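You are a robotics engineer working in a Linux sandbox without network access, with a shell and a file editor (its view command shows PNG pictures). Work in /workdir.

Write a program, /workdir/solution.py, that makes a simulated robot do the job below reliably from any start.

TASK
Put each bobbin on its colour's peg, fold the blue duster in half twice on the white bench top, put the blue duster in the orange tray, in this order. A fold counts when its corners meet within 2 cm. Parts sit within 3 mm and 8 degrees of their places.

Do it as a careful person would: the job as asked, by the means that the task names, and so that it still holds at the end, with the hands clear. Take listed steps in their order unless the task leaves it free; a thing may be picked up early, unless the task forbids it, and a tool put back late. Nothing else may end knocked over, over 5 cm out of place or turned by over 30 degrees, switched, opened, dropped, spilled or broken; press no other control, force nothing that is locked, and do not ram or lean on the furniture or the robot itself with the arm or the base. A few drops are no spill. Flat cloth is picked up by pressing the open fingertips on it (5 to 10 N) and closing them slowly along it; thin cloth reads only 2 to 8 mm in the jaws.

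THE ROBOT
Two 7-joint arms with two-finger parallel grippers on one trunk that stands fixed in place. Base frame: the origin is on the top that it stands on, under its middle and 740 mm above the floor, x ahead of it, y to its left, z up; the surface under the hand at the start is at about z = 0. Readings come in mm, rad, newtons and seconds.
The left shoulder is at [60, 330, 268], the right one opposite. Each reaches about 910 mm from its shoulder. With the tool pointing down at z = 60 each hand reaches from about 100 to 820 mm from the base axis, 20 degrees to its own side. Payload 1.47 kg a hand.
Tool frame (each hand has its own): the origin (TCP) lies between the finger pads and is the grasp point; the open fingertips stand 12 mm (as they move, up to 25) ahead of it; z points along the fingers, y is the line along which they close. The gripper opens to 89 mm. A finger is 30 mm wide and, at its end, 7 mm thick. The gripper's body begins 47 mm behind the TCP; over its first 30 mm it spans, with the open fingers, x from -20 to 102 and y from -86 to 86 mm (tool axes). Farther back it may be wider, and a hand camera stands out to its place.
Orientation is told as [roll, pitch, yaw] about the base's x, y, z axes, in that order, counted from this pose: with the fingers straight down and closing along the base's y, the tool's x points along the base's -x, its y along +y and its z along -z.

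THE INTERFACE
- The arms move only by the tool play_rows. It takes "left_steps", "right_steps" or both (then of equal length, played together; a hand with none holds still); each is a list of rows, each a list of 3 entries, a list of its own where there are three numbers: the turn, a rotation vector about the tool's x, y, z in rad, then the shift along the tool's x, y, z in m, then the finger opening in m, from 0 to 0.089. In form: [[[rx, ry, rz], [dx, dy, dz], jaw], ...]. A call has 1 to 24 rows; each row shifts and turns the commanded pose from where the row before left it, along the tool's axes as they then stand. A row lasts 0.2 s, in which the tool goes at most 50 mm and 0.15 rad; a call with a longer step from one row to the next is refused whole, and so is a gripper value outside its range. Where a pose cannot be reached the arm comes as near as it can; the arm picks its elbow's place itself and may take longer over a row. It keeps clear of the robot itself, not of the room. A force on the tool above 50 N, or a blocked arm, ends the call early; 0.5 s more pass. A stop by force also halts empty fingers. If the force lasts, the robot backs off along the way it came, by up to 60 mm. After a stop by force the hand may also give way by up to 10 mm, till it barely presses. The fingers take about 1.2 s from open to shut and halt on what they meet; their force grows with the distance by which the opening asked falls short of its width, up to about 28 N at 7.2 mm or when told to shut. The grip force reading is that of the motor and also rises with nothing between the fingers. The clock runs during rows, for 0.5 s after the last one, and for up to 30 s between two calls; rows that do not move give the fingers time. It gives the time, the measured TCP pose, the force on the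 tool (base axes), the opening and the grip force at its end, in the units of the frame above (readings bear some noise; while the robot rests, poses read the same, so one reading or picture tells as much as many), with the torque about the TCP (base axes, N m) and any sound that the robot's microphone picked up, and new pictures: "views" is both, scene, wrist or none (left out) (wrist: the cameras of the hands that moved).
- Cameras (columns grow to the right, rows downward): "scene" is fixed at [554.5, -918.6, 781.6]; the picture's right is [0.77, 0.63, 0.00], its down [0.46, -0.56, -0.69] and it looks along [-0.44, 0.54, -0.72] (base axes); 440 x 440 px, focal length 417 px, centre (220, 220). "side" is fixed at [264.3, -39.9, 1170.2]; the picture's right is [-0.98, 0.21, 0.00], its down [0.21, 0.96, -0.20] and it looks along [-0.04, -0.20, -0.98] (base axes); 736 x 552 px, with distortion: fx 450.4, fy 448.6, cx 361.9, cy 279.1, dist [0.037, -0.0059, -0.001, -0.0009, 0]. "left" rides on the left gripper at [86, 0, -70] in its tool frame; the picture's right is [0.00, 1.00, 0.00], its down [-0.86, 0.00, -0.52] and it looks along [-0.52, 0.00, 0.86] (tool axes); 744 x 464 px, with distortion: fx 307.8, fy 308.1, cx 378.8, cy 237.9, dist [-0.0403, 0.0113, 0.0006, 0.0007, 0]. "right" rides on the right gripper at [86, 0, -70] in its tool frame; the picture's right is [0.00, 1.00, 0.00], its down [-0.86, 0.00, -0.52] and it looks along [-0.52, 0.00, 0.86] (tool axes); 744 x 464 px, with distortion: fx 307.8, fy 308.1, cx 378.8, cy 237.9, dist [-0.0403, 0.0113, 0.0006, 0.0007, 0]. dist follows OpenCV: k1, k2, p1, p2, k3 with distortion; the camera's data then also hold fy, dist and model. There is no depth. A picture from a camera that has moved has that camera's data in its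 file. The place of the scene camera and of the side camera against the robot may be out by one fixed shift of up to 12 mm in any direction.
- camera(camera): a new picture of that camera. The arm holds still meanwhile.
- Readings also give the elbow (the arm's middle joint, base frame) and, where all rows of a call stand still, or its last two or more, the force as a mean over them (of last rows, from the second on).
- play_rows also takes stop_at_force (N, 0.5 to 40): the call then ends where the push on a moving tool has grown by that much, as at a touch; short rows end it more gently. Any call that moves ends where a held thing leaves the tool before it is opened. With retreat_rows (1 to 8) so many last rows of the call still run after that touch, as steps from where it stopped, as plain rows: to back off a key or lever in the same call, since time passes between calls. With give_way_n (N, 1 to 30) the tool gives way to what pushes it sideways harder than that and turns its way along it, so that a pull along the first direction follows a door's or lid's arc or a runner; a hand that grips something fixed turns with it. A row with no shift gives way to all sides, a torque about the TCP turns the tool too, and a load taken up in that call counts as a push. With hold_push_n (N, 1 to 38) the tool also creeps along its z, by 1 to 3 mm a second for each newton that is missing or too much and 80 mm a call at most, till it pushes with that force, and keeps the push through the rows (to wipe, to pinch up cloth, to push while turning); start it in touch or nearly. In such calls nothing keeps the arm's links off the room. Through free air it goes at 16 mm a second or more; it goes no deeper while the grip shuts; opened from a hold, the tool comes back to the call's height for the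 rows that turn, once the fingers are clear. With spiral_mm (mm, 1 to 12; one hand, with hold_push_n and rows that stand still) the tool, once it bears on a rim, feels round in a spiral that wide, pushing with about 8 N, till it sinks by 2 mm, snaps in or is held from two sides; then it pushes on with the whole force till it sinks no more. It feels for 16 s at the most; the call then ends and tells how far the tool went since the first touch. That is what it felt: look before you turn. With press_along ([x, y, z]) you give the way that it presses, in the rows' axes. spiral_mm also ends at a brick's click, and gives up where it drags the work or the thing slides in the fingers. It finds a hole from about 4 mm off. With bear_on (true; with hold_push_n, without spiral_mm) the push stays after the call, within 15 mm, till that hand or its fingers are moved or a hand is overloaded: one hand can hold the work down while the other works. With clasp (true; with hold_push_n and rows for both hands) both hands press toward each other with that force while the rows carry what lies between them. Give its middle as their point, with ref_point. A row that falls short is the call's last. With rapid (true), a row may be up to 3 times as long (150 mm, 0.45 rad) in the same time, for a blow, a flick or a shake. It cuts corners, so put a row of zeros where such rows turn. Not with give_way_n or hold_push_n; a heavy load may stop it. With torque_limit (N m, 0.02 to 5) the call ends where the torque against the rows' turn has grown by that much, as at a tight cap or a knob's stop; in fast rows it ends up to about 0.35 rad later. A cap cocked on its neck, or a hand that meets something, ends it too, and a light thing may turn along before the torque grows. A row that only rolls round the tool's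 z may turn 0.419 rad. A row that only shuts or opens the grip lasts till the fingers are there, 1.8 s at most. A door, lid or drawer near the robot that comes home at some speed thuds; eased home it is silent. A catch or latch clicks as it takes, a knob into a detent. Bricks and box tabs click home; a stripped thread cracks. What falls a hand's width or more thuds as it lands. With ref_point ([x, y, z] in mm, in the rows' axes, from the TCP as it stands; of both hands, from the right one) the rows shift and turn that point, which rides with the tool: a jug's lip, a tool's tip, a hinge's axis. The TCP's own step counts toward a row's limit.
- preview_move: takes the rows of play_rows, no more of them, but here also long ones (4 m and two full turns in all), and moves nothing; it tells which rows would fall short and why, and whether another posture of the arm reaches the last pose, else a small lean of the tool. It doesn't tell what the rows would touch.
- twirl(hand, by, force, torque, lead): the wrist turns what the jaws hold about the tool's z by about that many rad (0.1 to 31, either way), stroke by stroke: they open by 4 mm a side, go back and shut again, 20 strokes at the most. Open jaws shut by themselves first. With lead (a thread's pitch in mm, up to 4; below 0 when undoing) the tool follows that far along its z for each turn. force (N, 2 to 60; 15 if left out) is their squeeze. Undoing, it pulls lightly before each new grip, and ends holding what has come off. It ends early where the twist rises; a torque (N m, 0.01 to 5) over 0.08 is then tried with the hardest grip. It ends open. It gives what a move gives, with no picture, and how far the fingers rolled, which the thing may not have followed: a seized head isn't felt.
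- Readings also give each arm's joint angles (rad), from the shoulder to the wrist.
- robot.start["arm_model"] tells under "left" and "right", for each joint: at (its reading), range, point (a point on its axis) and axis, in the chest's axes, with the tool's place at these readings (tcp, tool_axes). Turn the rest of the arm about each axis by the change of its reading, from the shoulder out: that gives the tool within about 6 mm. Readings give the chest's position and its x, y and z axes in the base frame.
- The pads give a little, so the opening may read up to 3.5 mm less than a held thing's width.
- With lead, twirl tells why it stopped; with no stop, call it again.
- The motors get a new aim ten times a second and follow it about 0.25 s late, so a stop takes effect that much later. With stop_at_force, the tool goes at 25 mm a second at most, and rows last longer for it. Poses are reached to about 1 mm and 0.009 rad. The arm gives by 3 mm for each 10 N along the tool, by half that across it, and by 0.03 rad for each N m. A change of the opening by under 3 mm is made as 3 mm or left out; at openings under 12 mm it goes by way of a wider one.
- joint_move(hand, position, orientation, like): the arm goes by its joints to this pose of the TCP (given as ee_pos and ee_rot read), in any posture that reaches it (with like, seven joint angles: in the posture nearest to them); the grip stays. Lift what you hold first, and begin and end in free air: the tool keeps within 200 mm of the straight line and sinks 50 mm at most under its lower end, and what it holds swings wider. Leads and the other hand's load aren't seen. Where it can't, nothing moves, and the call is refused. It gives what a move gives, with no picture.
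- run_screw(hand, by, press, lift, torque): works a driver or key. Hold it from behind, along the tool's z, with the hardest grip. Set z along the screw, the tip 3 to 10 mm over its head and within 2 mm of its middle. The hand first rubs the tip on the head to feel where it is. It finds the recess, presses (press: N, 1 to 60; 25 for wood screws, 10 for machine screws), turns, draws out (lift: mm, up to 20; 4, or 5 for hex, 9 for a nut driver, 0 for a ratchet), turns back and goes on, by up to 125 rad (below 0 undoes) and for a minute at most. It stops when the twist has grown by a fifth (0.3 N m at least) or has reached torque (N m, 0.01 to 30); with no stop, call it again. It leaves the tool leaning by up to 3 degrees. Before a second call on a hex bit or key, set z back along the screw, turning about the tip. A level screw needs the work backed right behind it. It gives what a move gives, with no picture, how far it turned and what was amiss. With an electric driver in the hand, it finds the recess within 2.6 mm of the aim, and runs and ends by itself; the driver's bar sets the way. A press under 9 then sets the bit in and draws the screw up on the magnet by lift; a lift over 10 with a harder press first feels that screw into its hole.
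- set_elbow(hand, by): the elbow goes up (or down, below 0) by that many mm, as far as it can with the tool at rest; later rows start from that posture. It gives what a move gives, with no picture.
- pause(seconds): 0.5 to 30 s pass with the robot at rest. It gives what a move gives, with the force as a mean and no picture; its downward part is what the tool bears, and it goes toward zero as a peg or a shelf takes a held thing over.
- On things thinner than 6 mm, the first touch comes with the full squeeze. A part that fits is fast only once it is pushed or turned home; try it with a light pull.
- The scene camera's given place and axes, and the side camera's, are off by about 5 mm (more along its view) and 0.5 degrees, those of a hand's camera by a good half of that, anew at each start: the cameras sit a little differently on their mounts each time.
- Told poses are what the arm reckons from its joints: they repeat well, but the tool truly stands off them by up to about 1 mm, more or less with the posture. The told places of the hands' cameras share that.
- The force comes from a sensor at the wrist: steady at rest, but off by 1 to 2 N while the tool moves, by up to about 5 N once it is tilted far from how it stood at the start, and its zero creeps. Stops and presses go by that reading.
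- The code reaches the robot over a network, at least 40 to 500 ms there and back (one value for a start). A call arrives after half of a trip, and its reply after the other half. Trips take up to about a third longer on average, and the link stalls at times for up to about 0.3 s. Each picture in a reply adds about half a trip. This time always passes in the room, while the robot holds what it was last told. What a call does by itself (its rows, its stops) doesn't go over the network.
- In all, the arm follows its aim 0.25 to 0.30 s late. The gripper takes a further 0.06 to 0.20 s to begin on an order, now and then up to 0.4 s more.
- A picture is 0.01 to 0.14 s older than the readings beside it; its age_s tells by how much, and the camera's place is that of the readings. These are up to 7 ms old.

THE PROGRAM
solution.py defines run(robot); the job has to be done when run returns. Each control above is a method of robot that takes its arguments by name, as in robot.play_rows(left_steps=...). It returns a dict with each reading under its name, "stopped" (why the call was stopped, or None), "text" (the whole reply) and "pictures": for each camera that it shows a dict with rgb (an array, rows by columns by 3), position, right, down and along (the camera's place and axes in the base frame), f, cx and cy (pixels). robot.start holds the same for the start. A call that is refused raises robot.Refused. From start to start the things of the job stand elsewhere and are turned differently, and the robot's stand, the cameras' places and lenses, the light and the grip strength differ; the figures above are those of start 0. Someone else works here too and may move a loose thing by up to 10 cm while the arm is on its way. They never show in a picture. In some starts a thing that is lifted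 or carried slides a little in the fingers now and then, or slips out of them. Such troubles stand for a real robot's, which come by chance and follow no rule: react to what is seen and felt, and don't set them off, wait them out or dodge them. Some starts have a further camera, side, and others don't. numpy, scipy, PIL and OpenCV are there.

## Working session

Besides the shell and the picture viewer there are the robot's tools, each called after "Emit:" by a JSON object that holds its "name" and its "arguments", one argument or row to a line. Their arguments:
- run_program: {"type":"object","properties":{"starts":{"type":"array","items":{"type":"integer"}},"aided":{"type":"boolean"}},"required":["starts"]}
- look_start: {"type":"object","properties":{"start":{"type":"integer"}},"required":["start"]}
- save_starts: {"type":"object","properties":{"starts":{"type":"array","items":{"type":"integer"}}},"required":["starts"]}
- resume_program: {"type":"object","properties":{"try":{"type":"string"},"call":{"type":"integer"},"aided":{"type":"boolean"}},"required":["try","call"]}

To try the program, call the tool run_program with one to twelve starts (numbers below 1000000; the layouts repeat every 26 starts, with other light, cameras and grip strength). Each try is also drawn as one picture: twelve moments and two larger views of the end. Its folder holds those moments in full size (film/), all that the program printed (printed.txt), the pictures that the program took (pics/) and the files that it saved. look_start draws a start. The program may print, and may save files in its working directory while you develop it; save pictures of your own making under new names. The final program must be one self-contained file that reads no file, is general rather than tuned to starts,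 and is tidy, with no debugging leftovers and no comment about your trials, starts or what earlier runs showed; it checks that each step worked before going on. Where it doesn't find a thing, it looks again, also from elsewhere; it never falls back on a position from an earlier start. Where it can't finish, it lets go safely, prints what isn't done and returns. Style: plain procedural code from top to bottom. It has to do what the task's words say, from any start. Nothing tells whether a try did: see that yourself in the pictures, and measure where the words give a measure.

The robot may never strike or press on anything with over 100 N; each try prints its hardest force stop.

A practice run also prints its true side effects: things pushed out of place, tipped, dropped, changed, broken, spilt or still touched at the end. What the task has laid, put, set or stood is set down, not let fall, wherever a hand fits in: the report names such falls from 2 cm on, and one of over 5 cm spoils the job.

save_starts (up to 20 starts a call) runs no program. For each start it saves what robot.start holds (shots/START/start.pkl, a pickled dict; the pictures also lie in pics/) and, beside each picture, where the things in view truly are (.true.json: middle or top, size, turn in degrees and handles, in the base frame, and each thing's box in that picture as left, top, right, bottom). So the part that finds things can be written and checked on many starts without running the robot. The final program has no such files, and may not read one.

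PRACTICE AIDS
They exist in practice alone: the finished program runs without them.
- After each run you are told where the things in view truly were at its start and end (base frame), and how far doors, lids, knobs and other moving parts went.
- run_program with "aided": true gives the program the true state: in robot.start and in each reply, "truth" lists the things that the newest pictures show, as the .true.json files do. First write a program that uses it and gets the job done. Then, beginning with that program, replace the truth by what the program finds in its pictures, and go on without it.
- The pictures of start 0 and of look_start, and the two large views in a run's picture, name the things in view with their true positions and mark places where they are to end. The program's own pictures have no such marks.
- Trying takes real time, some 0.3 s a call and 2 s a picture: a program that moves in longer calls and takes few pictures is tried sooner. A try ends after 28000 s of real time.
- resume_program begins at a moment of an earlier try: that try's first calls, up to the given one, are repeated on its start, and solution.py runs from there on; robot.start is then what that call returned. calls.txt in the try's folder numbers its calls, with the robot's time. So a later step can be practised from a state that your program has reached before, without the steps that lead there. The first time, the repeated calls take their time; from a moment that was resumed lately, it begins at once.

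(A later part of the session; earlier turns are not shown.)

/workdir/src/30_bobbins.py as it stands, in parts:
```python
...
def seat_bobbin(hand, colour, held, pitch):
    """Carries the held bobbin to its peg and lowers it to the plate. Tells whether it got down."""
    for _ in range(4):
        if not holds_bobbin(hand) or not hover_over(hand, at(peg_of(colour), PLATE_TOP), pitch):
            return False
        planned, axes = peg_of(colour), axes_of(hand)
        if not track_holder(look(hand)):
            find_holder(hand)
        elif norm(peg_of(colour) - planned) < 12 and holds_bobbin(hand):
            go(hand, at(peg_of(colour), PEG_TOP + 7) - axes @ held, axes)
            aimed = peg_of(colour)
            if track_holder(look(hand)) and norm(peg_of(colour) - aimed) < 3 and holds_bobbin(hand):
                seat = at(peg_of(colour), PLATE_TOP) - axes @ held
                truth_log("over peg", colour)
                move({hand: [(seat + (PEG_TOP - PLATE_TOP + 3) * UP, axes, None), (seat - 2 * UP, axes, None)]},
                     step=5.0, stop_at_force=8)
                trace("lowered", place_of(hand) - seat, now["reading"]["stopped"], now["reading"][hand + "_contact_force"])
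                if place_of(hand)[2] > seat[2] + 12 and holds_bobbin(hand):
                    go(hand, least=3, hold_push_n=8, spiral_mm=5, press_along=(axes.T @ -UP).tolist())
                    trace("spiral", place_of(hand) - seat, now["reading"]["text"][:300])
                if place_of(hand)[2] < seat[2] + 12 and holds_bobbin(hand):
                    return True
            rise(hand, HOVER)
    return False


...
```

Emit:
{"name": "run_program", "arguments": {
  "starts": [3,10,15,22,24,0,1,4],
  "aided": true
}}

```text
start 3: the program ran to its end; ended at 180 s after 140 calls; force stops 0; side effects: none; picture: runs/007_start3/film.png
truly, at the start (base frame, mm): bobbin holder middle [25.0, -517.0, 24.0], turned 52.0 degrees; red wire bobbin middle [247.0, -567.0, 23.0], turned 81.0 degrees; white wire bobbin middle [378.0, -569.0, 23.0], turned 68.0 degrees; green wire bobbin middle [387.0, -497.0, 23.0], turned -112.0 degrees; blue wire bobbin middle [331.0, -741.0, 23.0], turned 96.0 degrees; black wire bobbin middle [280.0, -463.0, 23.0], turned -143.0 degrees; yellow wire bobbin middle [339.0, -669.0, 23.0], turned -1.0 degrees; blue duster middle [302.0, -249.0, 20.0], its own corners [[279.0, -280.0, 1.0], [196.0, -205.0, 1.0], [386.0, -241.0, 1.0], [389.0, -383.0, 1.0]], 25% lying open; white bench top top [110.0, -260.0, 0.0], turned 90.0 degrees; cloth tray top [260.0, 125.0, 4.0], turned 90.0 degrees; orange tray middle [260.0, 125.0, 14.0], turned 90.0 degrees
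truly, at the end (base frame, mm): bobbin holder middle [25.0, -517.0, 24.0], turned 52.0 degrees; red wire bobbin middle [9.0, -591.0, 33.0], turned 32.0 degrees; white wire bobbin middle [51.0, -538.0, 33.0], turned 12.0 degrees; green wire bobbin middle [94.0, -484.0, 33.0], turned -133.0 degrees; blue wire bobbin middle [-44.0, -549.0, 33.0], turned 37.0 degrees; black wire bobbin middle [-2.0, -496.0, 33.0], turned 137.0 degrees; yellow wire bobbin middle [41.0, -442.0, 33.0], turned 70.0 degrees; blue duster middle [302.0, -249.0, 20.0], its own corners [[279.0, -280.0, 1.0], [196.0, -205.0, 1.0], [386.0, -241.0, 1.0], [389.0, -383.0, 1.0]], 25% lying open; white bench top top [110.0, -260.0, 0.0], turned 90.0 degrees; cloth tray top [260.0, 125.0, 4.0], turned 90.0 degrees

start 10: the program ran to its end; ended at 303 s after 226 calls; force stops 0; side effects: none; picture: runs/007_start10/film.png
truly, at the start (base frame, mm): bobbin holder middle [99.0, -523.0, 24.0], turned 143.0 degrees; red wire bobbin middle [211.0, -331.0, 23.0], turned -127.0 degrees; white wire bobbin middle [402.0, -315.0, 23.0], turned -165.0 degrees; green wire bobbin middle [321.0, -304.0, 23.0], turned 60.0 degrees; blue wire bobbin middle [301.0, -411.0, 23.0], turned -99.0 degrees; black wire bobbin middle [431.0, -456.0, 23.0], turned -1.0 degrees; yellow wire bobbin middle [343.0, -569.0, 23.0], turned -167.0 degrees; blue duster middle [339.0, -68.0, 20.0], its own corners [[311.0, -86.0, 1.0], [261.0, 19.0, 3.0], [400.0, -87.0, 1.0], [354.0, -229.0, 1.0]], 23% lying open; white bench top top [160.0, -110.0, 0.0], turned 90.0 degrees; cloth tray top [310.0, 275.0, 4.0], turned 90.0 degrees; orange tray middle [310.0, 275.0, 14.0], turned 90.0 degrees
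truly, at the end (base frame, mm): bobbin holder middle [99.0, -523.0, 24.0], turned 143.0 degrees; red wire bobbin middle [174.0, -536.0, 33.0], turned -157.0 degrees; white wire bobbin middle [120.0, -496.0, 33.0], turned 123.0 degrees; green wire bobbin middle [65.0, -454.0, 33.0], turned -39.0 degrees; blue wire bobbin middle [133.0, -590.0, 33.0], turned -155.0 degrees; black wire bobbin middle [78.0, -549.0, 33.0], turned -68.0 degrees; yellow wire bobbin middle [24.0, -508.0, 33.0], turned 132.0 degrees; blue duster middle [339.0, -68.0, 20.0], its own corners [[311.0, -86.0, 1.0], [261.0, 19.0, 3.0], [400.0, -87.0, 1.0], [354.0, -229.0, 1.0]], 23% lying open; white bench top top [160.0, -110.0, 0.0], turned 90.0 degrees; cloth tray top [310.0, 275.0, 4.0], turned 90.0 degrees; orange tray middle [310.0, 275.0, 14.0], turned 90.0 degrees

start 15: the program ran to its end; ended at 209 s after 156 calls; force stops 0; side effects: none; picture: runs/007_start15/film.png
truly, at the start (base frame, mm): bobbin holder middle [37.0, -172.0, 24.0], turned 177.0 degrees; red wire bobbin middle [450.0, -150.0, 23.0], turned 56.0 degrees; white wire bobbin middle [349.0, -174.0, 23.0], turned -65.0 degrees; green wire bobbin middle [463.0, -498.0, 23.0], turned -85.0 degrees; blue wire bobbin middle [262.0, -433.0, 23.0], turned -79.0 degrees; black wire bobbin middle [283.0, -312.0, 23.0], turned -74.0 degrees; yellow wire bobbin middle [371.0, -435.0, 23.0], turned 89.0 degrees; blue duster middle [350.0, 18.0, 22.0], its own corners [[341.0, -5.0, 1.0], [232.0, 32.0, 8.0], [376.0, 26.0, 20.0], [421.0, -102.0, 1.0]], 21% lying open; white bench top top [160.0, -10.0, 0.0], turned 90.0 degrees; cloth tray top [310.0, 375.0, 4.0], turned 90.0 degrees
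truly, at the end (base frame, mm): bobbin holder middle [36.0, -173.0, 24.0], turned 177.0 degrees; red wire bobbin middle [106.0, -143.0, 33.0], turned 108.0 degrees; white wire bobbin middle [38.0, -140.0, 33.0], turned -42.0 degrees; green wire bobbin middle [-30.0, -136.0, 33.0], turned 83.0 degrees; blue wire bobbin middle [102.0, -211.0, 33.0], turned 19.0 degrees; black wire bobbin middle [34.0, -207.0, 33.0], turned 23.0 degrees; yellow wire bobbin middle [-34.0, -204.0, 33.0], turned -125.0 degrees; blue duster middle [350.0, 18.0, 22.0], its own corners [[341.0, -5.0, 1.0], [232.0, 32.0, 8.0], [376.0, 26.0, 20.0], [421.0, -102.0, 1.0]], 21% lying open; white bench top top [160.0, -10.0, 0.0], turned 90.0 degrees; cloth tray top [310.0, 375.0, 4.0], turned 90.0 degrees; orange tray middle [310.0, 375.0, 14.0], turned 90.0 degrees
Not done: the green bobbin is not in sight

start 22: the program ran to its end; ended at 564 s after 268 calls; force stops 0; side effects: none; picture: runs/007_start22/film.png
truly, at the start (base frame, mm): bobbin holder middle [85.0, -573.0, 24.0], turned -124.0 degrees; red wire bobbin middle [313.0, -521.0, 23.0], turned 109.0 degrees; white wire bobbin middle [447.0, -532.0, 23.0], turned 90.0 degrees; green wire bobbin middle [170.0, -367.0, 23.0], turned -73.0 degrees; blue wire bobbin middle [449.0, -712.0, 23.0], turned -104.0 degrees; black wire bobbin middle [392.0, -593.0, 23.0], turned 82.0 degrees; yellow wire bobbin middle [460.0, -636.0, 23.0], turned -7.0 degrees; blue duster middle [344.0, -152.0, 21.0], its own corners [[330.0, -182.0, 1.0], [218.0, -113.0, 1.0], [418.0, -135.0, 1.0], [458.0, -275.0, 9.0]], 24% lying open; white bench top top [160.0, -210.0, 0.0], turned 90.0 degrees; cloth tray top [310.0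, 175.0, 4.0], turned 90.0 degrees; orange tray middle [310.0, 175.0, 14.0], turned 90.0 degrees
truly, at the end (base frame, mm): bobbin holder middle [85.0, -573.0, 24.0], turned -124.0 degrees; red wire bobbin middle [95.0, -498.0, 33.0], turned 68.0 degrees; white wire bobbin middle [57.0, -554.0, 33.0], turned 12.0 degrees; green wire bobbin middle [170.0, -367.0, 23.0], turned -73.0 degrees; blue wire bobbin middle [151.0, -536.0, 33.0], turned -110.0 degrees; black wire bobbin middle [113.0, -592.0, 33.0], turned 41.0 degrees; yellow wire bobbin middle [460.0, -636.0, 23.0], turned -7.0 degrees; blue duster middle [344.0, -152.0, 21.0], its own corners [[330.0, -182.0, 1.0], [218.0, -113.0, 1.0], [418.0, -135.0, 1.0], [458.0, -275.0, 9.0]], 24% lying open; white bench top top [160.0, -210.0, 0.0], turned 90.0 degrees; cloth tray top [310.0, 175.0, 4.0], turned 90.0 degrees
Not done: the green bobbin is not on its peg

start 24: the program ran to its end; ended at 152 s after 115 calls; force stops 0; side effects: none; picture: runs/007_start24/film.png
truly, at the start (base frame, mm): bobbin holder middle [188.0, -115.0, 24.0], turned -6.0 degrees; red wire bobbin middle [442.0, -328.0, 23.0], turned -144.0 degrees; white wire bobbin middle [371.0, -118.0, 23.0], turned -110.0 degrees; green wire bobbin middle [221.0, -339.0, 23.0], turned -69.0 degrees; blue wire bobbin middle [316.0, -249.0, 23.0], turned 134.0 degrees; black wire bobbin middle [409.0, -201.0, 23.0], turned -172.0 degrees; yellow wire bobbin middle [318.0, -343.0, 23.0], turned -85.0 degrees; blue duster middle [355.0, 122.0, 21.0], its own corners [[334.0, 92.0, 1.0], [254.0, 175.0, 1.0], [418.0, 119.0, 1.0], [441.0, -18.0, 9.0]], 24% lying open; white bench top top [160.0, 90.0, 0.0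], turned 90.0 degrees; cloth tray top [310.0, 475.0, 4.0], turned 90.0 degrees; orange tray middle [310.0, 475.0, 14.0], turned 90.0 degrees
truly, at the end (base frame, mm): bobbin holder middle [188.0, -115.0, 24.0], turned -6.0 degrees; red wire bobbin middle [117.0, -142.0, 33.0], turned -72.0 degrees; white wire bobbin middle [184.0, -149.0, 33.0], turned -90.0 degrees; green wire bobbin middle [251.0, -157.0, 33.0], turned 152.0 degrees; blue wire bobbin middle [367.0, -221.0, 21.0], turned 109.0 degrees; black wire bobbin middle [409.0, -201.0, 23.0], turned -172.0 degrees; yellow wire bobbin middle [318.0, -343.0, 23.0], turned -85.0 degrees; blue duster middle [355.0, 122.0, 21.0], its own corners [[334.0, 92.0, 1.0], [254.0, 175.0, 1.0], [418.0, 119.0, 1.0], [441.0, -18.0, 9.0]], 24% lying open; white bench top top [160.0, 90.0, 0.0], turned 90.0 degrees; cloth tray top [310.0, 475.0, 4.0], turned 90.0 degrees; orange tray middle [310.0, 475.0, 14.0], turned 90.0 degrees
Not done: the blue bobbin is not in sight

start 0: the program ran to its end; ended at 253 s after 171 calls; force stops 0; side effects: none; picture: runs/007_start0/film.png
truly, at the start (base frame, mm): bobbin holder middle [61.0, -539.0, 24.0], turned 91.0 degrees; red wire bobbin middle [276.0, -560.0, 23.0], turned 75.0 degrees; white wire bobbin middle [372.0, -533.0, 23.0], turned -3.0 degrees; green wire bobbin middle [382.0, -600.0, 23.0], turned 54.0 degrees; blue wire bobbin middle [393.0, -397.0, 23.0], turned 12.0 degrees; black wire bobbin middle [303.0, -465.0, 23.0], turned -161.0 degrees; yellow wire bobbin middle [319.0, -702.0, 23.0], turned 135.0 degrees; blue duster middle [256.0, -198.0, 19.0], its own corners [[223.0, -225.0, 1.0], [145.0, -143.0, 1.0], [313.0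, -187.0, 1.0], [335.0, -334.0, 1.0]], 29% lying open; white bench top top [110.0, -260.0, 0.0], turned 90.0 degrees; cloth tray top [260.0, 125.0, 4.0], turned 90.0 degrees; orange tray middle [260.0, 125.0, 14.0], turned 90.0 degrees
truly, at the end (base frame, mm): bobbin holder middle [62.0, -539.0, 24.0], turned 91.0 degrees; red wire bobbin middle [97.0, -607.0, 33.0], turned 42.0 degrees; white wire bobbin middle [96.0, -538.0, 33.0], turned -47.0 degrees; green wire bobbin middle [95.0, -471.0, 33.0], turned 32.0 degrees; blue wire bobbin middle [29.0, -608.0, 33.0], turned -73.0 degrees; black wire bobbin middle [28.0, -540.0, 33.0], turned 138.0 degrees; yellow wire bobbin middle [27.0, -471.0, 33.0], turned 87.0 degrees; blue duster middle [256.0, -198.0, 19.0], its own corners [[223.0, -225.0, 1.0], [145.0, -143.0, 1.0], [313.0, -187.0, 1.0], [335.0, -334.0, 1.0]], 29% lying open; white bench top top [110.0, -260.0, 0.0], turned 90.0 degrees; cloth tray top [260.0, 125.0, 4.0], turned 90.0 degrees

start 1: the program ran to its end; ended at 172 s after 130 calls; force stops 0; side effects: none; picture: runs/007_start1/film.png
truly, at the start (base frame, mm): bobbin holder middle [31.0, -593.0, 24.0], turned 45.0 degrees; red wire bobbin middle [203.0, -560.0, 23.0], turned 157.0 degrees; white wire bobbin middle [184.0, -381.0, 23.0], turned 9.0 degrees; green wire bobbin middle [378.0, -744.0, 23.0], turned -34.0 degrees; blue wire bobbin middle [373.0, -549.0, 23.0], turned -57.0 degrees; black wire bobbin middle [344.0, -464.0, 23.0], turned -151.0 degrees; yellow wire bobbin middle [255.0, -734.0, 23.0], turned 75.0 degrees; blue duster middle [262.0, -216.0, 19.0], its own corners [[246.0, -262.0, 1.0], [156.0, -185.0, 1.0], [327.0, -204.0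, 1.0], [399.0, -344.0, 1.0]], 29% lying open; white bench top top [110.0, -260.0, 0.0], turned 90.0 degrees; cloth tray top [260.0, 125.0, 4.0], turned 90.0 degrees; orange tray middle [260.0, 125.0, 14.0], turned 90.0 degrees
truly, at the end (base frame, mm): bobbin holder middle [31.0, -593.0, 24.0], turned 45.0 degrees; red wire bobbin middle [8.0, -666.0, 33.0], turned 116.0 degrees; white wire bobbin middle [55.0, -616.0, 33.0], turned -60.0 degrees; green wire bobbin middle [104.0, -569.0, 33.0], turned -61.0 degrees; blue wire bobbin middle [-41.0, -617.0, 33.0], turned -131.0 degrees; black wire bobbin middle [7.0, -569.0, 33.0], turned 132.0 degrees; yellow wire bobbin middle [55.0, -521.0, 33.0], turned 48.0 degrees; blue duster middle [262.0, -216.0, 19.0], its own corners [[246.0, -262.0, 1.0], [156.0, -185.0, 1.0], [327.0, -204.0, 1.0], [399.0, -344.0, 1.0]], 29% lying open; white bench top top [110.0, -260.0, 0.0], turned 90.0 degrees; cloth tray top [260.0, 125.0, 4.0], turned 90.0 degrees

start 4: the program ran to its end; ended at 237 s after 176 calls; force stops 0; side effects: none; picture: runs/007_start4/film.png
truly, at the start (base frame, mm): bobbin holder middle [160.0, -516.0, 24.0], turned -129.0 degrees; red wire bobbin middle [328.0, -571.0, 23.0], turned -82.0 degrees; white wire bobbin middle [347.0, -631.0, 23.0], turned -179.0 degrees; green wire bobbin middle [414.0, -568.0, 23.0], turned 57.0 degrees; blue wire bobbin middle [273.0, -268.0, 23.0], turned 21.0 degrees; black wire bobbin middle [392.0, -347.0, 23.0], turned 103.0 degrees; yellow wire bobbin middle [460.0, -298.0, 23.0], turned -175.0 degrees; blue duster middle [353.0, -66.0, 20.0], its own corners [[337.0, -98.0, 1.0], [237.0, -42.0, 1.0], [439.0, -57.0, 1.0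], [414.0, -201.0, 5.0]], 24% lying open; white bench top top [160.0, -110.0, 0.0], turned 90.0 degrees; cloth tray top [310.0, 275.0, 4.0], turned 90.0 degrees
truly, at the end (base frame, mm): bobbin holder middle [160.0, -516.0, 24.0], turned -129.0 degrees; red wire bobbin middle [177.0, -441.0, 33.0], turned -113.0 degrees; white wire bobbin middle [134.0, -495.0, 33.0], turned 161.0 degrees; green wire bobbin middle [91.0, -547.0, 33.0], turned 10.0 degrees; blue wire bobbin middle [230.0, -485.0, 33.0], turned -16.0 degrees; black wire bobbin middle [187.0, -538.0, 33.0], turned 47.0 degrees; yellow wire bobbin middle [143.0, -590.0, 33.0], turned 108.0 degrees; blue duster middle [353.0, -66.0, 20.0], its own corners [[337.0, -98.0, 1.0], [237.0, -42.0, 1.0], [439.0, -57.0, 1.0], [414.0, -201.0, 5.0]], 24% lying open; white bench top top [160.0, -110.0, 0.0], turned 90.0 degrees; cloth tray top [310.0, 275.0, 4.0], turned 90.0 degrees; orange tray middle [310.0, 275.0, 14.0], turned 90.0 degrees
```

```bash
cd /workdir; cut -c1-190 runs/007_start3/log.txt | head -70; echo; cut -c1-190 runs/007_start22/log.txt | tail -42 | head -30
```

```text
[8|7|c5] survey right 463.50 1143.00 ([  70. -460.   57.], (red, green, white, black, yellow, blue), 0.45)
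[11|11|c7] survey right 463.50 1143.00 ([  26. -520.   51.], (red, white, green, blue, black, yellow), 0.78)
[17|16|c10] survey right 463.50 1143.00 ([  78. -508.  138.], (blue, green, yellow, red, white, black), 0.39)
[23|21|c13] holder [  23.6 -512.9   52. ] 187
[27|25|c15] holder [  22.5 -515.9   52.1] 142
[30|29|c17] holder [  24.7 -518.8   52. ] 194
[30|29|c17] calibration [-2.1  1.3 -4.  -0.1 -0.1  0.1] [  24.7 -515.8   51.8] 0.04
[30|41|c17] spots {red: [ 246.6 -568.3    0. ], yellow: [ 338.4 -669.5    0. ], green: [ 387.7 -496.6    0. ], blue: [ 330.1 -740.8    0. ], white: [ 379.1 -568.8    0. ], black: [ 282.4 -46
[30|43|c17] bobbin yellow [ 338.4 -669.5    0. ] pitch 42
[41|52|c21] take yellow [ 338.4 -669.5    0. ] ([ 338.9 -668.2    0. ], 0.95)
[43|54|c23] take yellow [ 338.9 -668.2    0. ] ([ 339.4 -668.2    0. ], 0.80)
[48|59|c26] gripped 40.70 [-26.6   0.   29.6] [-27.   -1.1  29.2]
[52|64|c29] refused right [ 470.2 -668.9  185. ] it found no way there; nothing moved
[60|73|c34] refused right [  46.7 -408.   106.4] it found no way there; nothing moved
[62|75|c36] refused right [  40.  -441.4  115. ] it found no way there; nothing moved
[64|78|c39] holder [  24.7 -516.1   51.8] 64
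[65|81|c41] holder [  24.9 -516.1   51.8] 85
[65|81|c41]    truth over peg (40.00, -441.00, 78.00) 0 peg [  40.3 -441.7] H (25.00, -517.00, 24.00) 52.00
[69|84|c42] lowered [-0.2 -0.7  0. ] stopped in row 10 (right hand): the force on the tool changed by as much as was asked; the commanded pose now lies on the row's line, as far along as the
[71|87|c45] seated yellow ([  40.4 -441.3], 0.90) [  40.3 -441.7]
[71|87|c45] bobbin green [ 387.7 -496.6    0. ] pitch -15
[77|93|c49] take green [ 387.7 -496.6    0. ] ([ 386.4 -496.1    0. ], 0.91)
[79|96|c51] take green [ 386.4 -496.1    0. ] ([ 386.4 -495.9    0. ], 0.61)
[83|101|c54] gripped 40.50 [ 9.8  0.  38.4] None
[88|109|c59] holder [  24.4 -515.5   51.9] 281
[90|111|c61] holder [  24.5 -515.6   51.8] 262
[90|111|c61]    truth over peg (93.00, -484.00, 78.00) 0 peg [  93.3 -483.2] H (25.00, -517.00, 24.00) 52.00
[93|114|c62] lowered [ 0.8 -0.3 -0.1] stopped in row 10 (right hand): the force on the tool changed by as much as was asked; the commanded pose now lies on the row's line, as far along as th
[96|118|c65] seated green ([  93.9 -483.4], 0.89) [  93.3 -483.2]
[96|118|c65] bobbin black [ 282.4 -462.8    0. ] pitch -15
[100|122|c69] take black [ 282.4 -462.8    0. ] ([ 280.7 -462.9    0. ], 0.60)
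[101|125|c71] take black [ 280.7 -462.9    0. ] ([ 280.4 -462.6    0. ], 0.45)
[106|129|c74] gripped 40.70 [ 9.7 -0.  39.2] [ 9.9 -0.7 39.2]
[111|137|c79] holder [  24.8 -516.    51.8] 256
[112|139|c81] holder [  24.8 -515.7   51.9] 244
[112|139|c81]    truth over peg (-2.00, -496.00, 77.00) 0 peg [  -1.9 -494.7] H (25.00, -517.00, 24.00) 52.00
[115|142|c82] lowered [ 0.2 -0.4 -0.4] stopped in row 10 (right hand): the force on the tool changed by as much as was asked; the commanded pose now lies on the row's line, as far along as t
[118|145|c85] seated black ([  -1.8 -494.9], 0.57) [  -1.9 -494.7]
[118|145|c85] bobbin white [ 379.1 -568.8    0. ] pitch -8
[122|150|c89] take white [ 379.1 -568.8    0. ] ([ 377.7 -568.4    0. ], 0.93)
[124|154|c91] take white [ 377.7 -568.4    0. ] ([ 377.8 -568.     0. ], 0.67)
[129|159|c94] gripped 40.50 [ 6.3 -0.  39.3] None
[133|164|c98] holder [  24.5 -515.9   51.8] 254
[135|167|c100] holder [  24.5 -516.    51.8] 220
[135|167|c100]    truth over peg (51.00, -538.00, 78.00) 0 peg [  51.2 -537.1] H (25.00, -517.00, 24.00) 52.00
[138|170|c101] lowered [-0.   0.2 -0.1] None (0.60, 1.50, 3.00)
[141|174|c104] seated white ([  51.3 -536.6], 0.93) [  51.2 -537.1]
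[141|174|c104] bobbin blue [ 330.1 -740.8    0. ] pitch 0
[144|178|c107] take blue [ 330.1 -740.8    0. ] ([ 330.5 -739.9    0. ], 0.88)
[146|181|c109] take blue [ 330.5 -739.9    0. ] ([ 330.5 -740.     0. ], 0.62)
[151|185|c112] gripped 40.70 [ 0.2  0.  39.9] None
[154|190|c116] holder [  24.7 -516.2   51.8] 146
[155|193|c118] holder [  24.9 -515.7   51.7] 147
[155|193|c118]    truth over peg (-45.00, -550.00, 78.00) 0 peg [ -43.9 -548.1] H (25.00, -517.00, 24.00) 52.00
[158|195|c119] lowered [ 0.3 -0.2  0.2] stopped in row 10 (right hand): the force on the tool changed by as much as was asked; the commanded pose now lies on the row's line, as far along as 
[161|198|c122] seated blue ([ -43.6 -547.7], 0.52) [ -43.9 -548.1]
[161|198|c122] bobbin red [ 246.6 -568.3    0. ] pitch 0
[163|201|c125] take red [ 246.6 -568.3    0. ] ([ 247.  -566.5    0. ], 0.91)
[165|203|c127] take red [ 247.  -566.5    0. ] ([ 246.9 -566.2    0. ], 0.77)
[170|208|c130] gripped 40.70 [ 0.1  0.  40.3] [-0.  -0.4 40.3]
[173|213|c134] holder [  24.6 -516.    52. ] 101
[174|215|c136] holder [  24.7 -515.7   52. ] 93
[174|215|c136]    truth over peg (9.00, -592.00, 78.00) 0 peg [   9.5 -590.2] H (25.00, -517.00, 24.00) 52.00
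[177|218|c137] lowered [-0.1  0.2 -0. ] stopped in row 10 (right hand): the force on the tool changed by as much as was asked; the commanded pose now lies on the row's line, as far along as 
[180|221|c140] seated red ([   9.2 -590. ], 0.93) [   9.5 -590.2]

[122|143|c85] lowered [0.2 0.2 0.1] None (-0.20, 2.30, 3.50)
[125|147|c88] seated blue ([ 150.6 -536.1], 0.81) [ 150.5 -535.7]
[125|147|c88] bobbin black [ 392.9 -593.     0. ] pitch 0
[128|151|c91] take black [ 392.9 -593.     0. ] ([ 391.5 -593.1    0. ], 0.67)
[131|156|c93] take black [ 391.5 -593.1    0. ] ([ 391.1 -593.2    0. ], 0.48)
[136|161|c96] gripped 40.80 [ 0.3  0.  39.9] [ 0.2  0.5 39.9]
[140|166|c100] holder [  85.  -573.1   56.2] 240
[141|169|c102] holder [  84.8 -573.    56.2] 210
[141|169|c102]    truth over peg (114.00, -592.00, 79.00) 0 peg [ 113.1 -591.9] H (85.00, -573.00, 24.00) -124.00
[145|173|c103] lowered [-0.5  0.2  0.4] stopped in row 10 (right hand): the force on the tool changed by as much as was asked; the commanded pose now lies on the row's line, as far along as 
[148|177|c106] seated black ([ 112.7 -592.4], 0.52) [ 113.1 -591.9]
[148|178|c106] bobbin green [ 172.7 -367.3    0. ] pitch 42
[167|194|c115] refused right [ 139.8 -355.5  106.2] it found no way there; nothing moved
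[178|202|c119] refused right [ 145.5 -358.5  108.5] it found no way there; nothing moved
[195|215|c124] bobbin green [ 172.7 -367.3    0. ] pitch 42
[208|227|c131] refused right [ 140.1 -356.   106.2] it found no way there; nothing moved
[219|236|c135] refused right [ 145.9 -358.4  108.2] it found no way there; nothing moved
[237|254|c140] bobbin green [ 172.7 -367.3    0. ] pitch 42
[250|265|c147] refused right [ 139.9 -355.8  106.1] it found no way there; nothing moved
[259|272|c151] refused right [ 145.6 -358.1  108.5] it found no way there; nothing moved
[277|286|c156] bobbin green [ 172.7 -367.3    0. ] pitch 42
[290|296|c163] refused right [ 139.8 -355.9  106.3] it found no way there; nothing moved
[301|305|c167] refused right [ 146.1 -358.7  108.4] it found no way there; nothing moved
[318|318|c172] bobbin green [ 172.7 -367.3    0. ] pitch 42
[331|328|c179] refused right [ 139.8 -355.5  106.2] it found no way there; nothing moved
[342|336|c183] refused right [ 145.5 -358.2  108.4] it found no way there; nothing moved
[359|349|c188] bobbin green [ 172.7 -367.3    0. ] pitch 42
[373|360|c195] refused right [ 140.2 -355.8  106.2] it found no way there; nothing moved
[382|367|c199] refused right [ 145.5 -358.2  108.4] it found no way there; nothing moved
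[399|380|c204] bobbin green [ 172.7 -367.3    0. ] pitch 42
```

```bash
cd /workdir && for s in 3 10 15 22 24 0 1 4; do echo == $s; grep -E "lowered|spiral|refused|stopped|GAVE|calibration|None" runs/007_start$s/log.txt | grep -v "lowered .*None" | cut -c1-200 | head -12; done
```

```text
== 3
[30|29|c17] calibration [-2.1  1.3 -4.  -0.1 -0.1  0.1] [  24.7 -515.8   51.8] 0.04
[52|64|c29] refused right [ 470.2 -668.9  185. ] it found no way there; nothing moved
[60|73|c34] refused right [  46.7 -408.   106.4] it found no way there; nothing moved
[62|75|c36] refused right [  40.  -441.4  115. ] it found no way there; nothing moved
[69|84|c42] lowered [-0.2 -0.7  0. ] stopped in row 10 (right hand): the force on the tool changed by as much as was asked; the commanded pose now lies on the row's line, as far along as the tool got 
[83|101|c54] gripped 40.50 [ 9.8  0.  38.4] None
[93|114|c62] lowered [ 0.8 -0.3 -0.1] stopped in row 10 (right hand): the force on the tool changed by as much as was asked; the commanded pose now lies on the row's line, as far along as the tool got
[115|142|c82] lowered [ 0.2 -0.4 -0.4] stopped in row 10 (right hand): the force on the tool changed by as much as was asked; the commanded pose now lies on the row's line, as far along as the tool go
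[129|159|c94] gripped 40.50 [ 6.3 -0.  39.3] None
[151|185|c112] gripped 40.70 [ 0.2  0.  39.9] None
[158|195|c119] lowered [ 0.3 -0.2  0.2] stopped in row 10 (right hand): the force on the tool changed by as much as was asked; the commanded pose now lies on the row's line, as far along as the tool g
[177|218|c137] lowered [-0.1  0.2 -0. ] stopped in row 10 (right hand): the force on the tool changed by as much as was asked; the commanded pose now lies on the row's line, as far along as the tool g
== 10
[32|30|c18] calibration [-0.5  2.3  0.4 -0.1  0.3 -0.1] [  99.  -522.4  143.2] 0.10
[48|50|c25] take green [ 321.1 -303.3    0. ] None
[63|66|c35] gripped 40.80 [-19.9   0.   34.6] None
[67|70|c38] refused right [  64.9 -454.4  115. ] it found no way there; nothing moved
[67|71|c39] refused right [  64.9 -454.4  115. ] it found no way there; nothing moved
[68|73|c41] refused right [  64.9 -454.4  115. ] it found no way there; nothing moved
[74|81|c47] lowered [-0.8 -0.7 34.2] stopped in row 5 (right hand): the force on the tool changed by as much as was asked; the commanded pose now lies on the row's line, as far along as the tool got (
[86|94|c48] spiral [-1.  -0.4 -0.1] clock: 85.7
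[99|111|c60] gripped 40.30 [10.4 -0.  38.1] None
[108|123|c68] lowered [ 0.3 -0.5  0.3] stopped in row 10 (right hand): the force on the tool changed by as much as was asked; the commanded pose now lies on the row's line, as far along as the tool go
[118|137|c79] gripped 40.30 [10.  -0.  39.6] None
[126|147|c86] lowered [-0.5  0.1  0.1] stopped in row 10 (right hand): the force on the tool changed by as much as was asked; the commanded pose now lies on the row's line, as far along as the tool go
== 15
[26|26|c15] calibration [ 0.9 -1.1  1.2 -0.1  0.1 -0.2] [  36.2 -172.4  177.2] 0.08
[50|62|c31] lowered [-0.1  0.8 34.4] stopped in row 5 (right hand): the force on the tool changed by as much as was asked; the commanded pose now lies on the row's line, as far along as the tool got (
[60|72|c32] spiral [ 0.  -0.3 -0.5] clock: 59.6
[76|89|c46] gripped 40.80 [15.  0. 37.] None
[86|105|c54] lowered [0.7 0.9 0.7] stopped in row 10 (right hand): the force on the tool changed by as much as was asked; the commanded pose now lies on the row's line, as far along as the tool got (0
[98|120|c66] gripped 40.80 [10.   0.  38.5] None
[112|137|c76] lowered [-0.1  0.7  0.4] stopped in row 10 (right hand): the force on the tool changed by as much as was asked; the commanded pose now lies on the row's line, as far along as the tool go
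[124|151|c88] gripped 40.80 [10.7  0.  38.1] None
[132|162|c95] lowered [0.4 0.  0.2] stopped in row 10 (right hand): the force on the tool changed by as much as was asked; the commanded pose now lies on the row's line, as far along as the tool got (
[143|178|c106] gripped 40.30 [ 6.   0.  39.4] None
[151|190|c113] lowered [0.2 0.2 0.1] stopped in row 10 (right hand): the force on the tool changed by as much as was asked; the commanded pose now lies on the row's line, as far along as the tool got 
[179|222|c137] seated green None [ -31.1 -136.3]
== 22
[26|23|c15] refused right [  84.3 -552.2  112.4] it found no way there; nothing moved
[28|24|c17] refused right [  84.3 -552.2  112.4] it found no way there; nothing moved
[28|25|c18] refused right [  84.3 -552.2  112.4] it found no way there; nothing moved
[30|26|c20] refused right [  84.3 -552.2  112.4] it found no way there; nothing moved
[37|34|c24] calibration [ 0.2 -1.4  1.6  0.   0.1  0.2] [  84.9 -573.4   56.2] 0.07
[56|62|c33] gripped 40.00 [10.2 -0.  38.4] None
[65|73|c40] lowered [ 0.6 -0.2  0.3] stopped in row 10 (right hand): the force on the tool changed by as much as was asked; the commanded pose now lies on the row's line, as far along as the tool got 
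[71|81|c46] take white [ 448.6 -532.8    0. ] None
[82|94|c56] gripped 40.50 [-0.7  0.  39.4] None
[92|108|c64] lowered [-0.1 -0.4 22.3] stopped in row 7 (right hand): the force on the tool changed by as much as was asked; the commanded pose now lies on the row's line, as far along as the tool got 
[97|114|c65] spiral [-0.3  1.  -0.2] clock: 96.7
[112|130|c77] gripped 40.80 [-0.6  0.  39.9] None
== 24
[29|29|c17] calibration [-2.7  2.6 -3.8 -0.5  0.5 -0.3] [ 188.4 -114.7  173.8] 0.17
[40|47|c22] take red [ 443.1 -327.3    0. ] None
[58|71|c40] lowered [ 0.2 -0.4  0.3] stopped in row 10 (right hand): the force on the tool changed by as much as was asked; the commanded pose now lies on the row's line, as far along as the tool got 
[78|97|c58] lowered [ 0.2 -0.2  0.3] stopped in row 10 (right hand): the force on the tool changed by as much as was asked; the commanded pose now lies on the row's line, as far along as the tool got 
[94|116|c71] gripped 40.80 [-20.4   0.   34.9] None
[109|138|c80] lowered [-0.7 -0.6  0.5] stopped in row 10 (right hand): the force on the tool changed by as much as was asked; the commanded pose now lies on the row's line, as far along as the tool go
[122|152|c91] gripped 40.80 [-0.1 -0.  39.3] None
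[124|156|c93] sweep stopped stopped (right hand): the held thing left the tool; the commanded pose is now the measured one
[127|159|c97] take blue [ 317.  -247.5    0. ] None
[152|191|c115] GAVE UP the blue bobbin is not in sight
== 0
[32|30|c17] calibration [-1.   1.1 -1.8 -0.   0.2 -0.2] [  62.8 -538.6   91.3] 0.11
[51|62|c26] gripped 40.80 [13.4 -0.  37.1] None
[59|71|c33] lowered [ 0.  -0.2 35.3] stopped in row 4 (right hand): the force on the tool changed by as much as was asked; the commanded pose now lies on the row's line, as far along as the tool got (
[64|76|c34] spiral [-1.7  1.3  0.4] clock: 64.4
[80|94|c46] gripped 40.30 [15.5 -0.  37.6] None
[89|107|c54] lowered [-0.5 -0.1 34.7] stopped in row 5 (right hand): the force on the tool changed by as much as was asked; the commanded pose now lies on the row's line, as far along as the tool got 
[99|119|c55] spiral [-0.8  0.3 -0.2] clock: 98.7
[114|136|c67] gripped 40.30 [ 5.6  0.  39.5] None
[123|148|c74] lowered [-0.6 -0.7  3.8] stopped in row 10 (right hand): the force on the tool changed by as much as was asked; the commanded pose now lies on the row's line, as far along as the tool go
[140|168|c87] sweep stopped stopped (right hand): the held thing left the tool; the commanded pose is now the measured one
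[183|217|c118] lowered [-0.8 -1.2 39.4] stopped in row 4 (right hand): the force on the tool changed by as much as was asked; the commanded pose now lies on the row's line, as far along as the tool go
[187|222|c119] spiral [-1.5 -1.5  4.7] clock: 187.2
== 1
[30|29|c17] calibration [ 3.  -0.  -0.4  0.2  0.   0.1] [  31.5 -592.    45.6] 0.05
[46|48|c25] gripped 40.80 [ 5.4 -0.  39.6] None
[55|58|c32] lowered [ 0.2 -0.3  0.2] stopped in row 10 (right hand): the force on the tool changed by as much as was asked; the commanded pose now lies on the row's line, as far along as the tool got 
[78|86|c51] lowered [ 0.3 -0.2  0.2] stopped in row 10 (right hand): the force on the tool changed by as much as was asked; the commanded pose now lies on the row's line, as far along as the tool got 
[99|112|c70] lowered [-0.1 -0.5 -0.2] stopped in row 10 (right hand): the force on the tool changed by as much as was asked; the commanded pose now lies on the row's line, as far along as the tool got
[112|127|c82] gripped 40.50 [15.7 -0.  36.8] None
[148|170|c109] lowered [-0.  -0.2  0.2] stopped in row 10 (right hand): the force on the tool changed by as much as was asked; the commanded pose now lies on the row's line, as far along as the tool g
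[170|196|c127] lowered [ 0.  -0.1  0.1] stopped in row 11 (right hand): the force on the tool changed by as much as was asked; the commanded pose now lies on the row's line, as far along as the tool g
== 4
[30|29|c18] calibration [-0.4 -0.4 -2.   0.1  0.2 -0. ] [ 160.2 -516.1   50.6] 0.09
[46|60|c26] gripped 40.90 [10.7  0.  38.2] None
[55|70|c33] lowered [0.1 0.7 0.1] stopped in row 10 (right hand): the force on the tool changed by as much as was asked; the commanded pose now lies on the row's line, as far along as the tool got (0.
[67|84|c44] gripped 40.90 [10.7  0.  39. ] None
[76|97|c51] lowered [0.4 0.4 0.3] stopped in row 10 (right hand): the force on the tool changed by as much as was asked; the commanded pose now lies on the row's line, as far along as the tool got (0.
[109|137|c79] take blue [ 273.  -268.6    0. ] None
[188|236|c135] lowered [ 0.4 -0.2 -0.2] stopped in row 10 (right hand): the force on the tool changed by as much as was asked; the commanded pose now lies on the row's line, as far along as the tool g
[211|267|c154] lowered [0.5 0.2 0.2] stopped in row 10 (right hand): the force on the tool changed by as much as was asked; the commanded pose now lies on the row's line, as far along as the tool got 
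[234|294|c173] lowered [-0.6  0.5  0.2] stopped in row 10 (right hand): the force on the tool changed by as much as was asked; the commanded pose now lies on the row's line, as far along as the tool g
```

```bash
cd /workdir && sed -i 's/now\["reading"\]\["stopped"\], now\["reading"\]\[hand + "_contact_force"\])/bool(now["reading"]["stopped"]), now["reading"][hand + "_contact_force"])/; s/, now\["reading"\]\["text"\]\[:300\])/)/' src/30_bobbins.py; f(){ grep -vE "holder \[|truth over" runs/007_start$1/log.txt | sed 's/stopped in row.*//' | cut -c1-150; }; echo == 10; f 10 | sed -n '6,16p;30,70p'; echo == 15;  f 15 | tail -9; echo == 0; grep -A16 "bobbin white" runs/007_start0/log.txt | cut -c1-150 | head -0; sed -n '/^\[114/,/^\[190/p' runs/007_start0/log.txt | sed 's/stopped in row.*//' | cut -c1-150; echo == 4; f 4 | sed -n '22,36p'
```

```text
== 10
[32|37|c18] bobbin green [ 322.4 -305.2    0. ] pitch 30
[47|47|c23] take green [ 322.4 -305.2    0. ] ([ 321.1 -303.3    0. ], 0.94)
[48|50|c25] take green [ 321.1 -303.3    0. ] None
[50|52|c27] bobbin green [ 260.5 -355.7    0. ] pitch 30
[57|59|c30] take green [ 260.5 -355.7    0. ] ([ 261.3 -354.5    0. ], 0.92)
[59|61|c32] take green [ 261.3 -354.5    0. ] ([ 261.3 -354.5    0. ], 0.65)
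[63|66|c35] gripped 40.80 [-19.9   0.   34.6] None
[67|70|c38] refused right [  64.9 -454.4  115. ] it found no way there; nothing moved
[67|71|c39] refused right [  64.9 -454.4  115. ] it found no way there; nothing moved
[68|73|c41] refused right [  64.9 -454.4  115. ] it found no way there; nothing moved
[74|81|c47] lowered [-0.8 -0.7 34.2] 
[99|111|c60] gripped 40.30 [10.4 -0.  38.1] None
[108|123|c68] lowered [ 0.3 -0.5  0.3] 
[110|126|c71] seated white ([ 119.8 -495.4], 0.96) [ 119.5 -495.2]
[110|126|c71] bobbin yellow [ 343.4 -568.3    0. ] pitch -15
[112|129|c74] take yellow [ 343.4 -568.3    0. ] ([ 344.  -568.4    0. ], 0.95)
[114|131|c76] take yellow [ 344.  -568.4    0. ] ([ 343.7 -568.5    0. ], 0.91)
[118|137|c79] gripped 40.30 [10.  -0.  39.6] None
[126|147|c86] lowered [-0.5  0.1  0.1] 
[128|151|c89] seated yellow ([  24.2 -507.9], 0.94) [  24.3 -508. ]
[128|151|c89] bobbin black [ 433.1 -455.7    0. ] pitch -8
[133|156|c93] take black [ 433.1 -455.7    0. ] ([ 432. -455.    0.], 0.89)
[136|159|c95] take black [ 432. -455.    0.] ([ 431.9 -455.1    0. ], 0.71)
[140|164|c98] gripped 40.80 [ 5.9  0.  40. ] [ 5.2 -0.  40.1]
[148|175|c106] lowered [ 0.  -0.4  0.1] None (1.60, -1.70, 2.60)
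[152|178|c109] seated black ([  78.6 -548.4], 0.72) [  78.6 -549.1]
[152|179|c109] bobbin red [ 213.1 -332.6    0. ] pitch 30
[159|186|c114] take red [ 213.1 -332.6    0. ] ([ 211.7 -330.     0. ], 0.95)
[161|188|c116] take red [ 211.7 -330.     0. ] ([ 211.4 -329.7    0. ], 0.92)
[165|192|c119] gripped 40.30 [-20.4   0.   35.1] [-20.2   0.4  35.2]
[175|205|c126] refused right [  99.  -522.1  189.2] it found no way there; nothing moved
[180|210|c130] refused right [ 173. -536.  115.] it found no way there; nothing moved
[184|217|c135] refused right [  98.3 -522.7  189.2] it found no way there; nothing moved
[188|225|c139] refused right [ 173.1 -535.5  115. ] it found no way there; nothing moved
[192|232|c144] refused right [  98.3 -522.1  189.2] it found no way there; nothing moved
[197|238|c148] refused right [ 173.1 -536.   115. ] it found no way there; nothing moved
[201|245|c153] refused right [  98.4 -522.7  189.2] it found no way there; nothing moved
[219|264|c164] bobbin red [ 211.4 -329.7    0. ] pitch 42
[241|280|c175] take red [ 211.4 -329.7    0. ] ([ 210.4 -330.9    0. ], 1.00)
[243|283|c177] take red [ 210.4 -330.9    0. ] ([ 210.5 -331.2    0. ], 0.98)
[248|287|c180] gripped 40.80 [-26.7  -0.   29.2] [-27.1  -0.1  28.9]
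[254|294|c184] refused right [ 173.  -536.3  115. ] it found no way there; nothing moved
[254|294|c185] refused right [ 173.  -536.3  115. ] it found no way there; nothing moved
[258|297|c187] sweep stopped stopped (right hand): the arm was blocked (forearm on something outside); the commanded pose is now the measured one
[258|298|c188] refused right [ 173.  -536.3  115. ] it found no way there; nothing moved
[268|308|c195] refused right [ 172.8 -536.   115. ] it found no way there; nothing moved
[269|309|c197] refused right [ 172.8 -536.   115. ] it found no way there; nothing moved
[279|320|c204] lowered [ 0.  -0.5  0.1] None (-2.00, -1.80, 4.30)
[282|324|c207] seated red ([ 174.5 -534.5], 0.97) [ 174.2 -534.8]
[282|324|c207] bobbin blue [ 302.8 -411.8    0. ] pitch -8
[287|328|c211] take blue [ 302.8 -411.8    0. ] ([ 301.9 -410.8    0. ], 0.84)
[288|331|c213] take blue [ 301.9 -410.8    0. ] ([ 301.9 -411.     0. ], 0.87)
== 15
[151|190|c113] lowered [0.2 0.2 0.1] 
[154|194|c116] seated red ([ 105.  -143.4], 0.96) [ 105.4 -143.3]
[154|194|c116] bobbin green [ 463.2 -497.8    0. ] pitch -8
[158|198|c120] take green [ 463.2 -497.8    0. ] ([ 463.2 -498.8    0. ], 0.86)
[160|200|c122] take green [ 463.2 -498.8    0. ] ([ 463.8 -498.7    0. ], 0.89)
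[164|204|c125] gripped 40.80 [ 5.6 -0.  39.8] [ 5.1  1.1 39.9]
[176|218|c134] lowered [-0.1  0.6 -0.1] None (0.30, 2.20, 2.40)
[179|222|c137] seated green None [ -31.1 -136.3]
[209|258|c156] GAVE UP the green bobbin is not in sight
== 0
[114|136|c67] gripped 40.30 [ 5.6  0.  39.5] None
[118|142|c71] holder [  63.6 -538.8   91. ] 248
[119|145|c73] holder [  63.5 -538.8   91. ] 222
[119|145|c73]    truth over peg (98.00, -538.00, 74.00) 1 peg [  97.4 -538.2] H (62.00, -539.00, 24.00) 91.00
[123|148|c74] lowered [-0.6 -0.7  3.8] 
[126|152|c77] seated white ([  97.8 -537.7], 0.86) [  97.4 -538.2]
[126|152|c77] bobbin black [ 305.2 -465.7    0. ] pitch -8
[129|156|c80] take black [ 305.2 -465.7    0. ] ([ 304.1 -464.9    0. ], 0.71)
[132|160|c82] take black [ 304.1 -464.9    0. ] ([ 304.3 -464.9    0. ], 0.46)
[137|165|c85] gripped 40.80 [ 6.1  0.  39.4] [ 5.2 -0.8 39.6]
[140|168|c87] sweep stopped stopped (right hand): the held thing left the tool; the commanded pose is now the measured one
[142|172|c90] holder [  63.7 -538.7   91.1] 265
[165|196|c103] bobbin black [ 245.1 -521.2    0. ] pitch -8
[168|199|c106] take black [ 245.1 -521.2    0. ] ([ 243.7 -521.2    0. ], 0.63)
[169|201|c108] take black [ 243.7 -521.2    0. ] ([ 243.4 -521.4    0. ], 0.43)
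[174|206|c111] gripped 40.10 [ 6.4  0.  39.4] [ 5.9 -0.9 39.5]
[179|213|c115] holder [  63.6 -538.6   91. ] 219
[181|215|c117] holder [  63.5 -538.4   91. ] 212
[181|215|c117]    truth over peg (29.00, -538.00, 74.00) 0 peg [  29.5 -539.1] H (62.00, -539.00, 24.00) 91.00
[183|217|c118] lowered [-0.8 -1.2 39.4] 
[187|222|c119] spiral [-1.5 -1.5  4.7] clock: 187.2
left_ee_pos: [379.3, 446.5, 399.5]
left_ee_rot: [-0.002, -0.002, -2.794]
left_contact_force: [0.4, -0.7, 0.1]
left_mean force: [0.28, -0.65, -0.14]
left_wrist_torque: [0.11, 0.06, 0.01]
left_finger_gap: 88.8
left_gripper_force: 0.1
left_joint angles: [-0.319, -0.433, -0.023, 1.965, -0.0
[190|226|c122] seated black ([  29.7 -539.3], 0.57) [  29.5 -539.1]
== 4
[96|124|c69] lowered [ 0.2 -0.4  0. ] None (0.30, 1.30, 1.70)
[99|128|c72] seated green ([  90.9 -547.7], 0.87) [  90.8 -547. ]
[99|128|c72] bobbin blue [ 273.8 -269.9    0. ] pitch -8
[107|134|c77] take blue [ 273.8 -269.9    0. ] ([ 273.  -268.6    0. ], 0.62)
[109|137|c79] take blue [ 273.  -268.6    0. ] None
[110|140|c81] bobbin blue [ 222.6 -324.3    0. ] pitch 30
[117|146|c84] take blue [ 222.6 -324.3    0. ] ([ 222.5 -324.2    0. ], 0.93)
[118|148|c86] take blue [ 222.5 -324.2    0. ] ([ 222.7 -323.9    0. ], 0.87)
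[123|153|c89] gripped 40.90 [-19.8  -0.   35.1] [-19.9  -0.   35. ]
[170|213|c120] bobbin blue [ 222.7 -323.9    0. ] pitch 42
[172|216|c123] take blue [ 222.7 -323.9    0. ] ([ 223.4 -324.     0. ], 0.95)
[174|218|c125] take blue [ 223.4 -324.     0. ] ([ 223.5 -324.2    0. ], 0.89)
[179|224|c128] gripped 40.00 [-26.8   0.   29.7] [-27.1   0.3  29.4]
[188|236|c135] lowered [ 0.4 -0.2 -0.2] 
[190|240|c138] seated blue ([ 229.4 -485.4], 0.97) [ 229.  -485.2]
```

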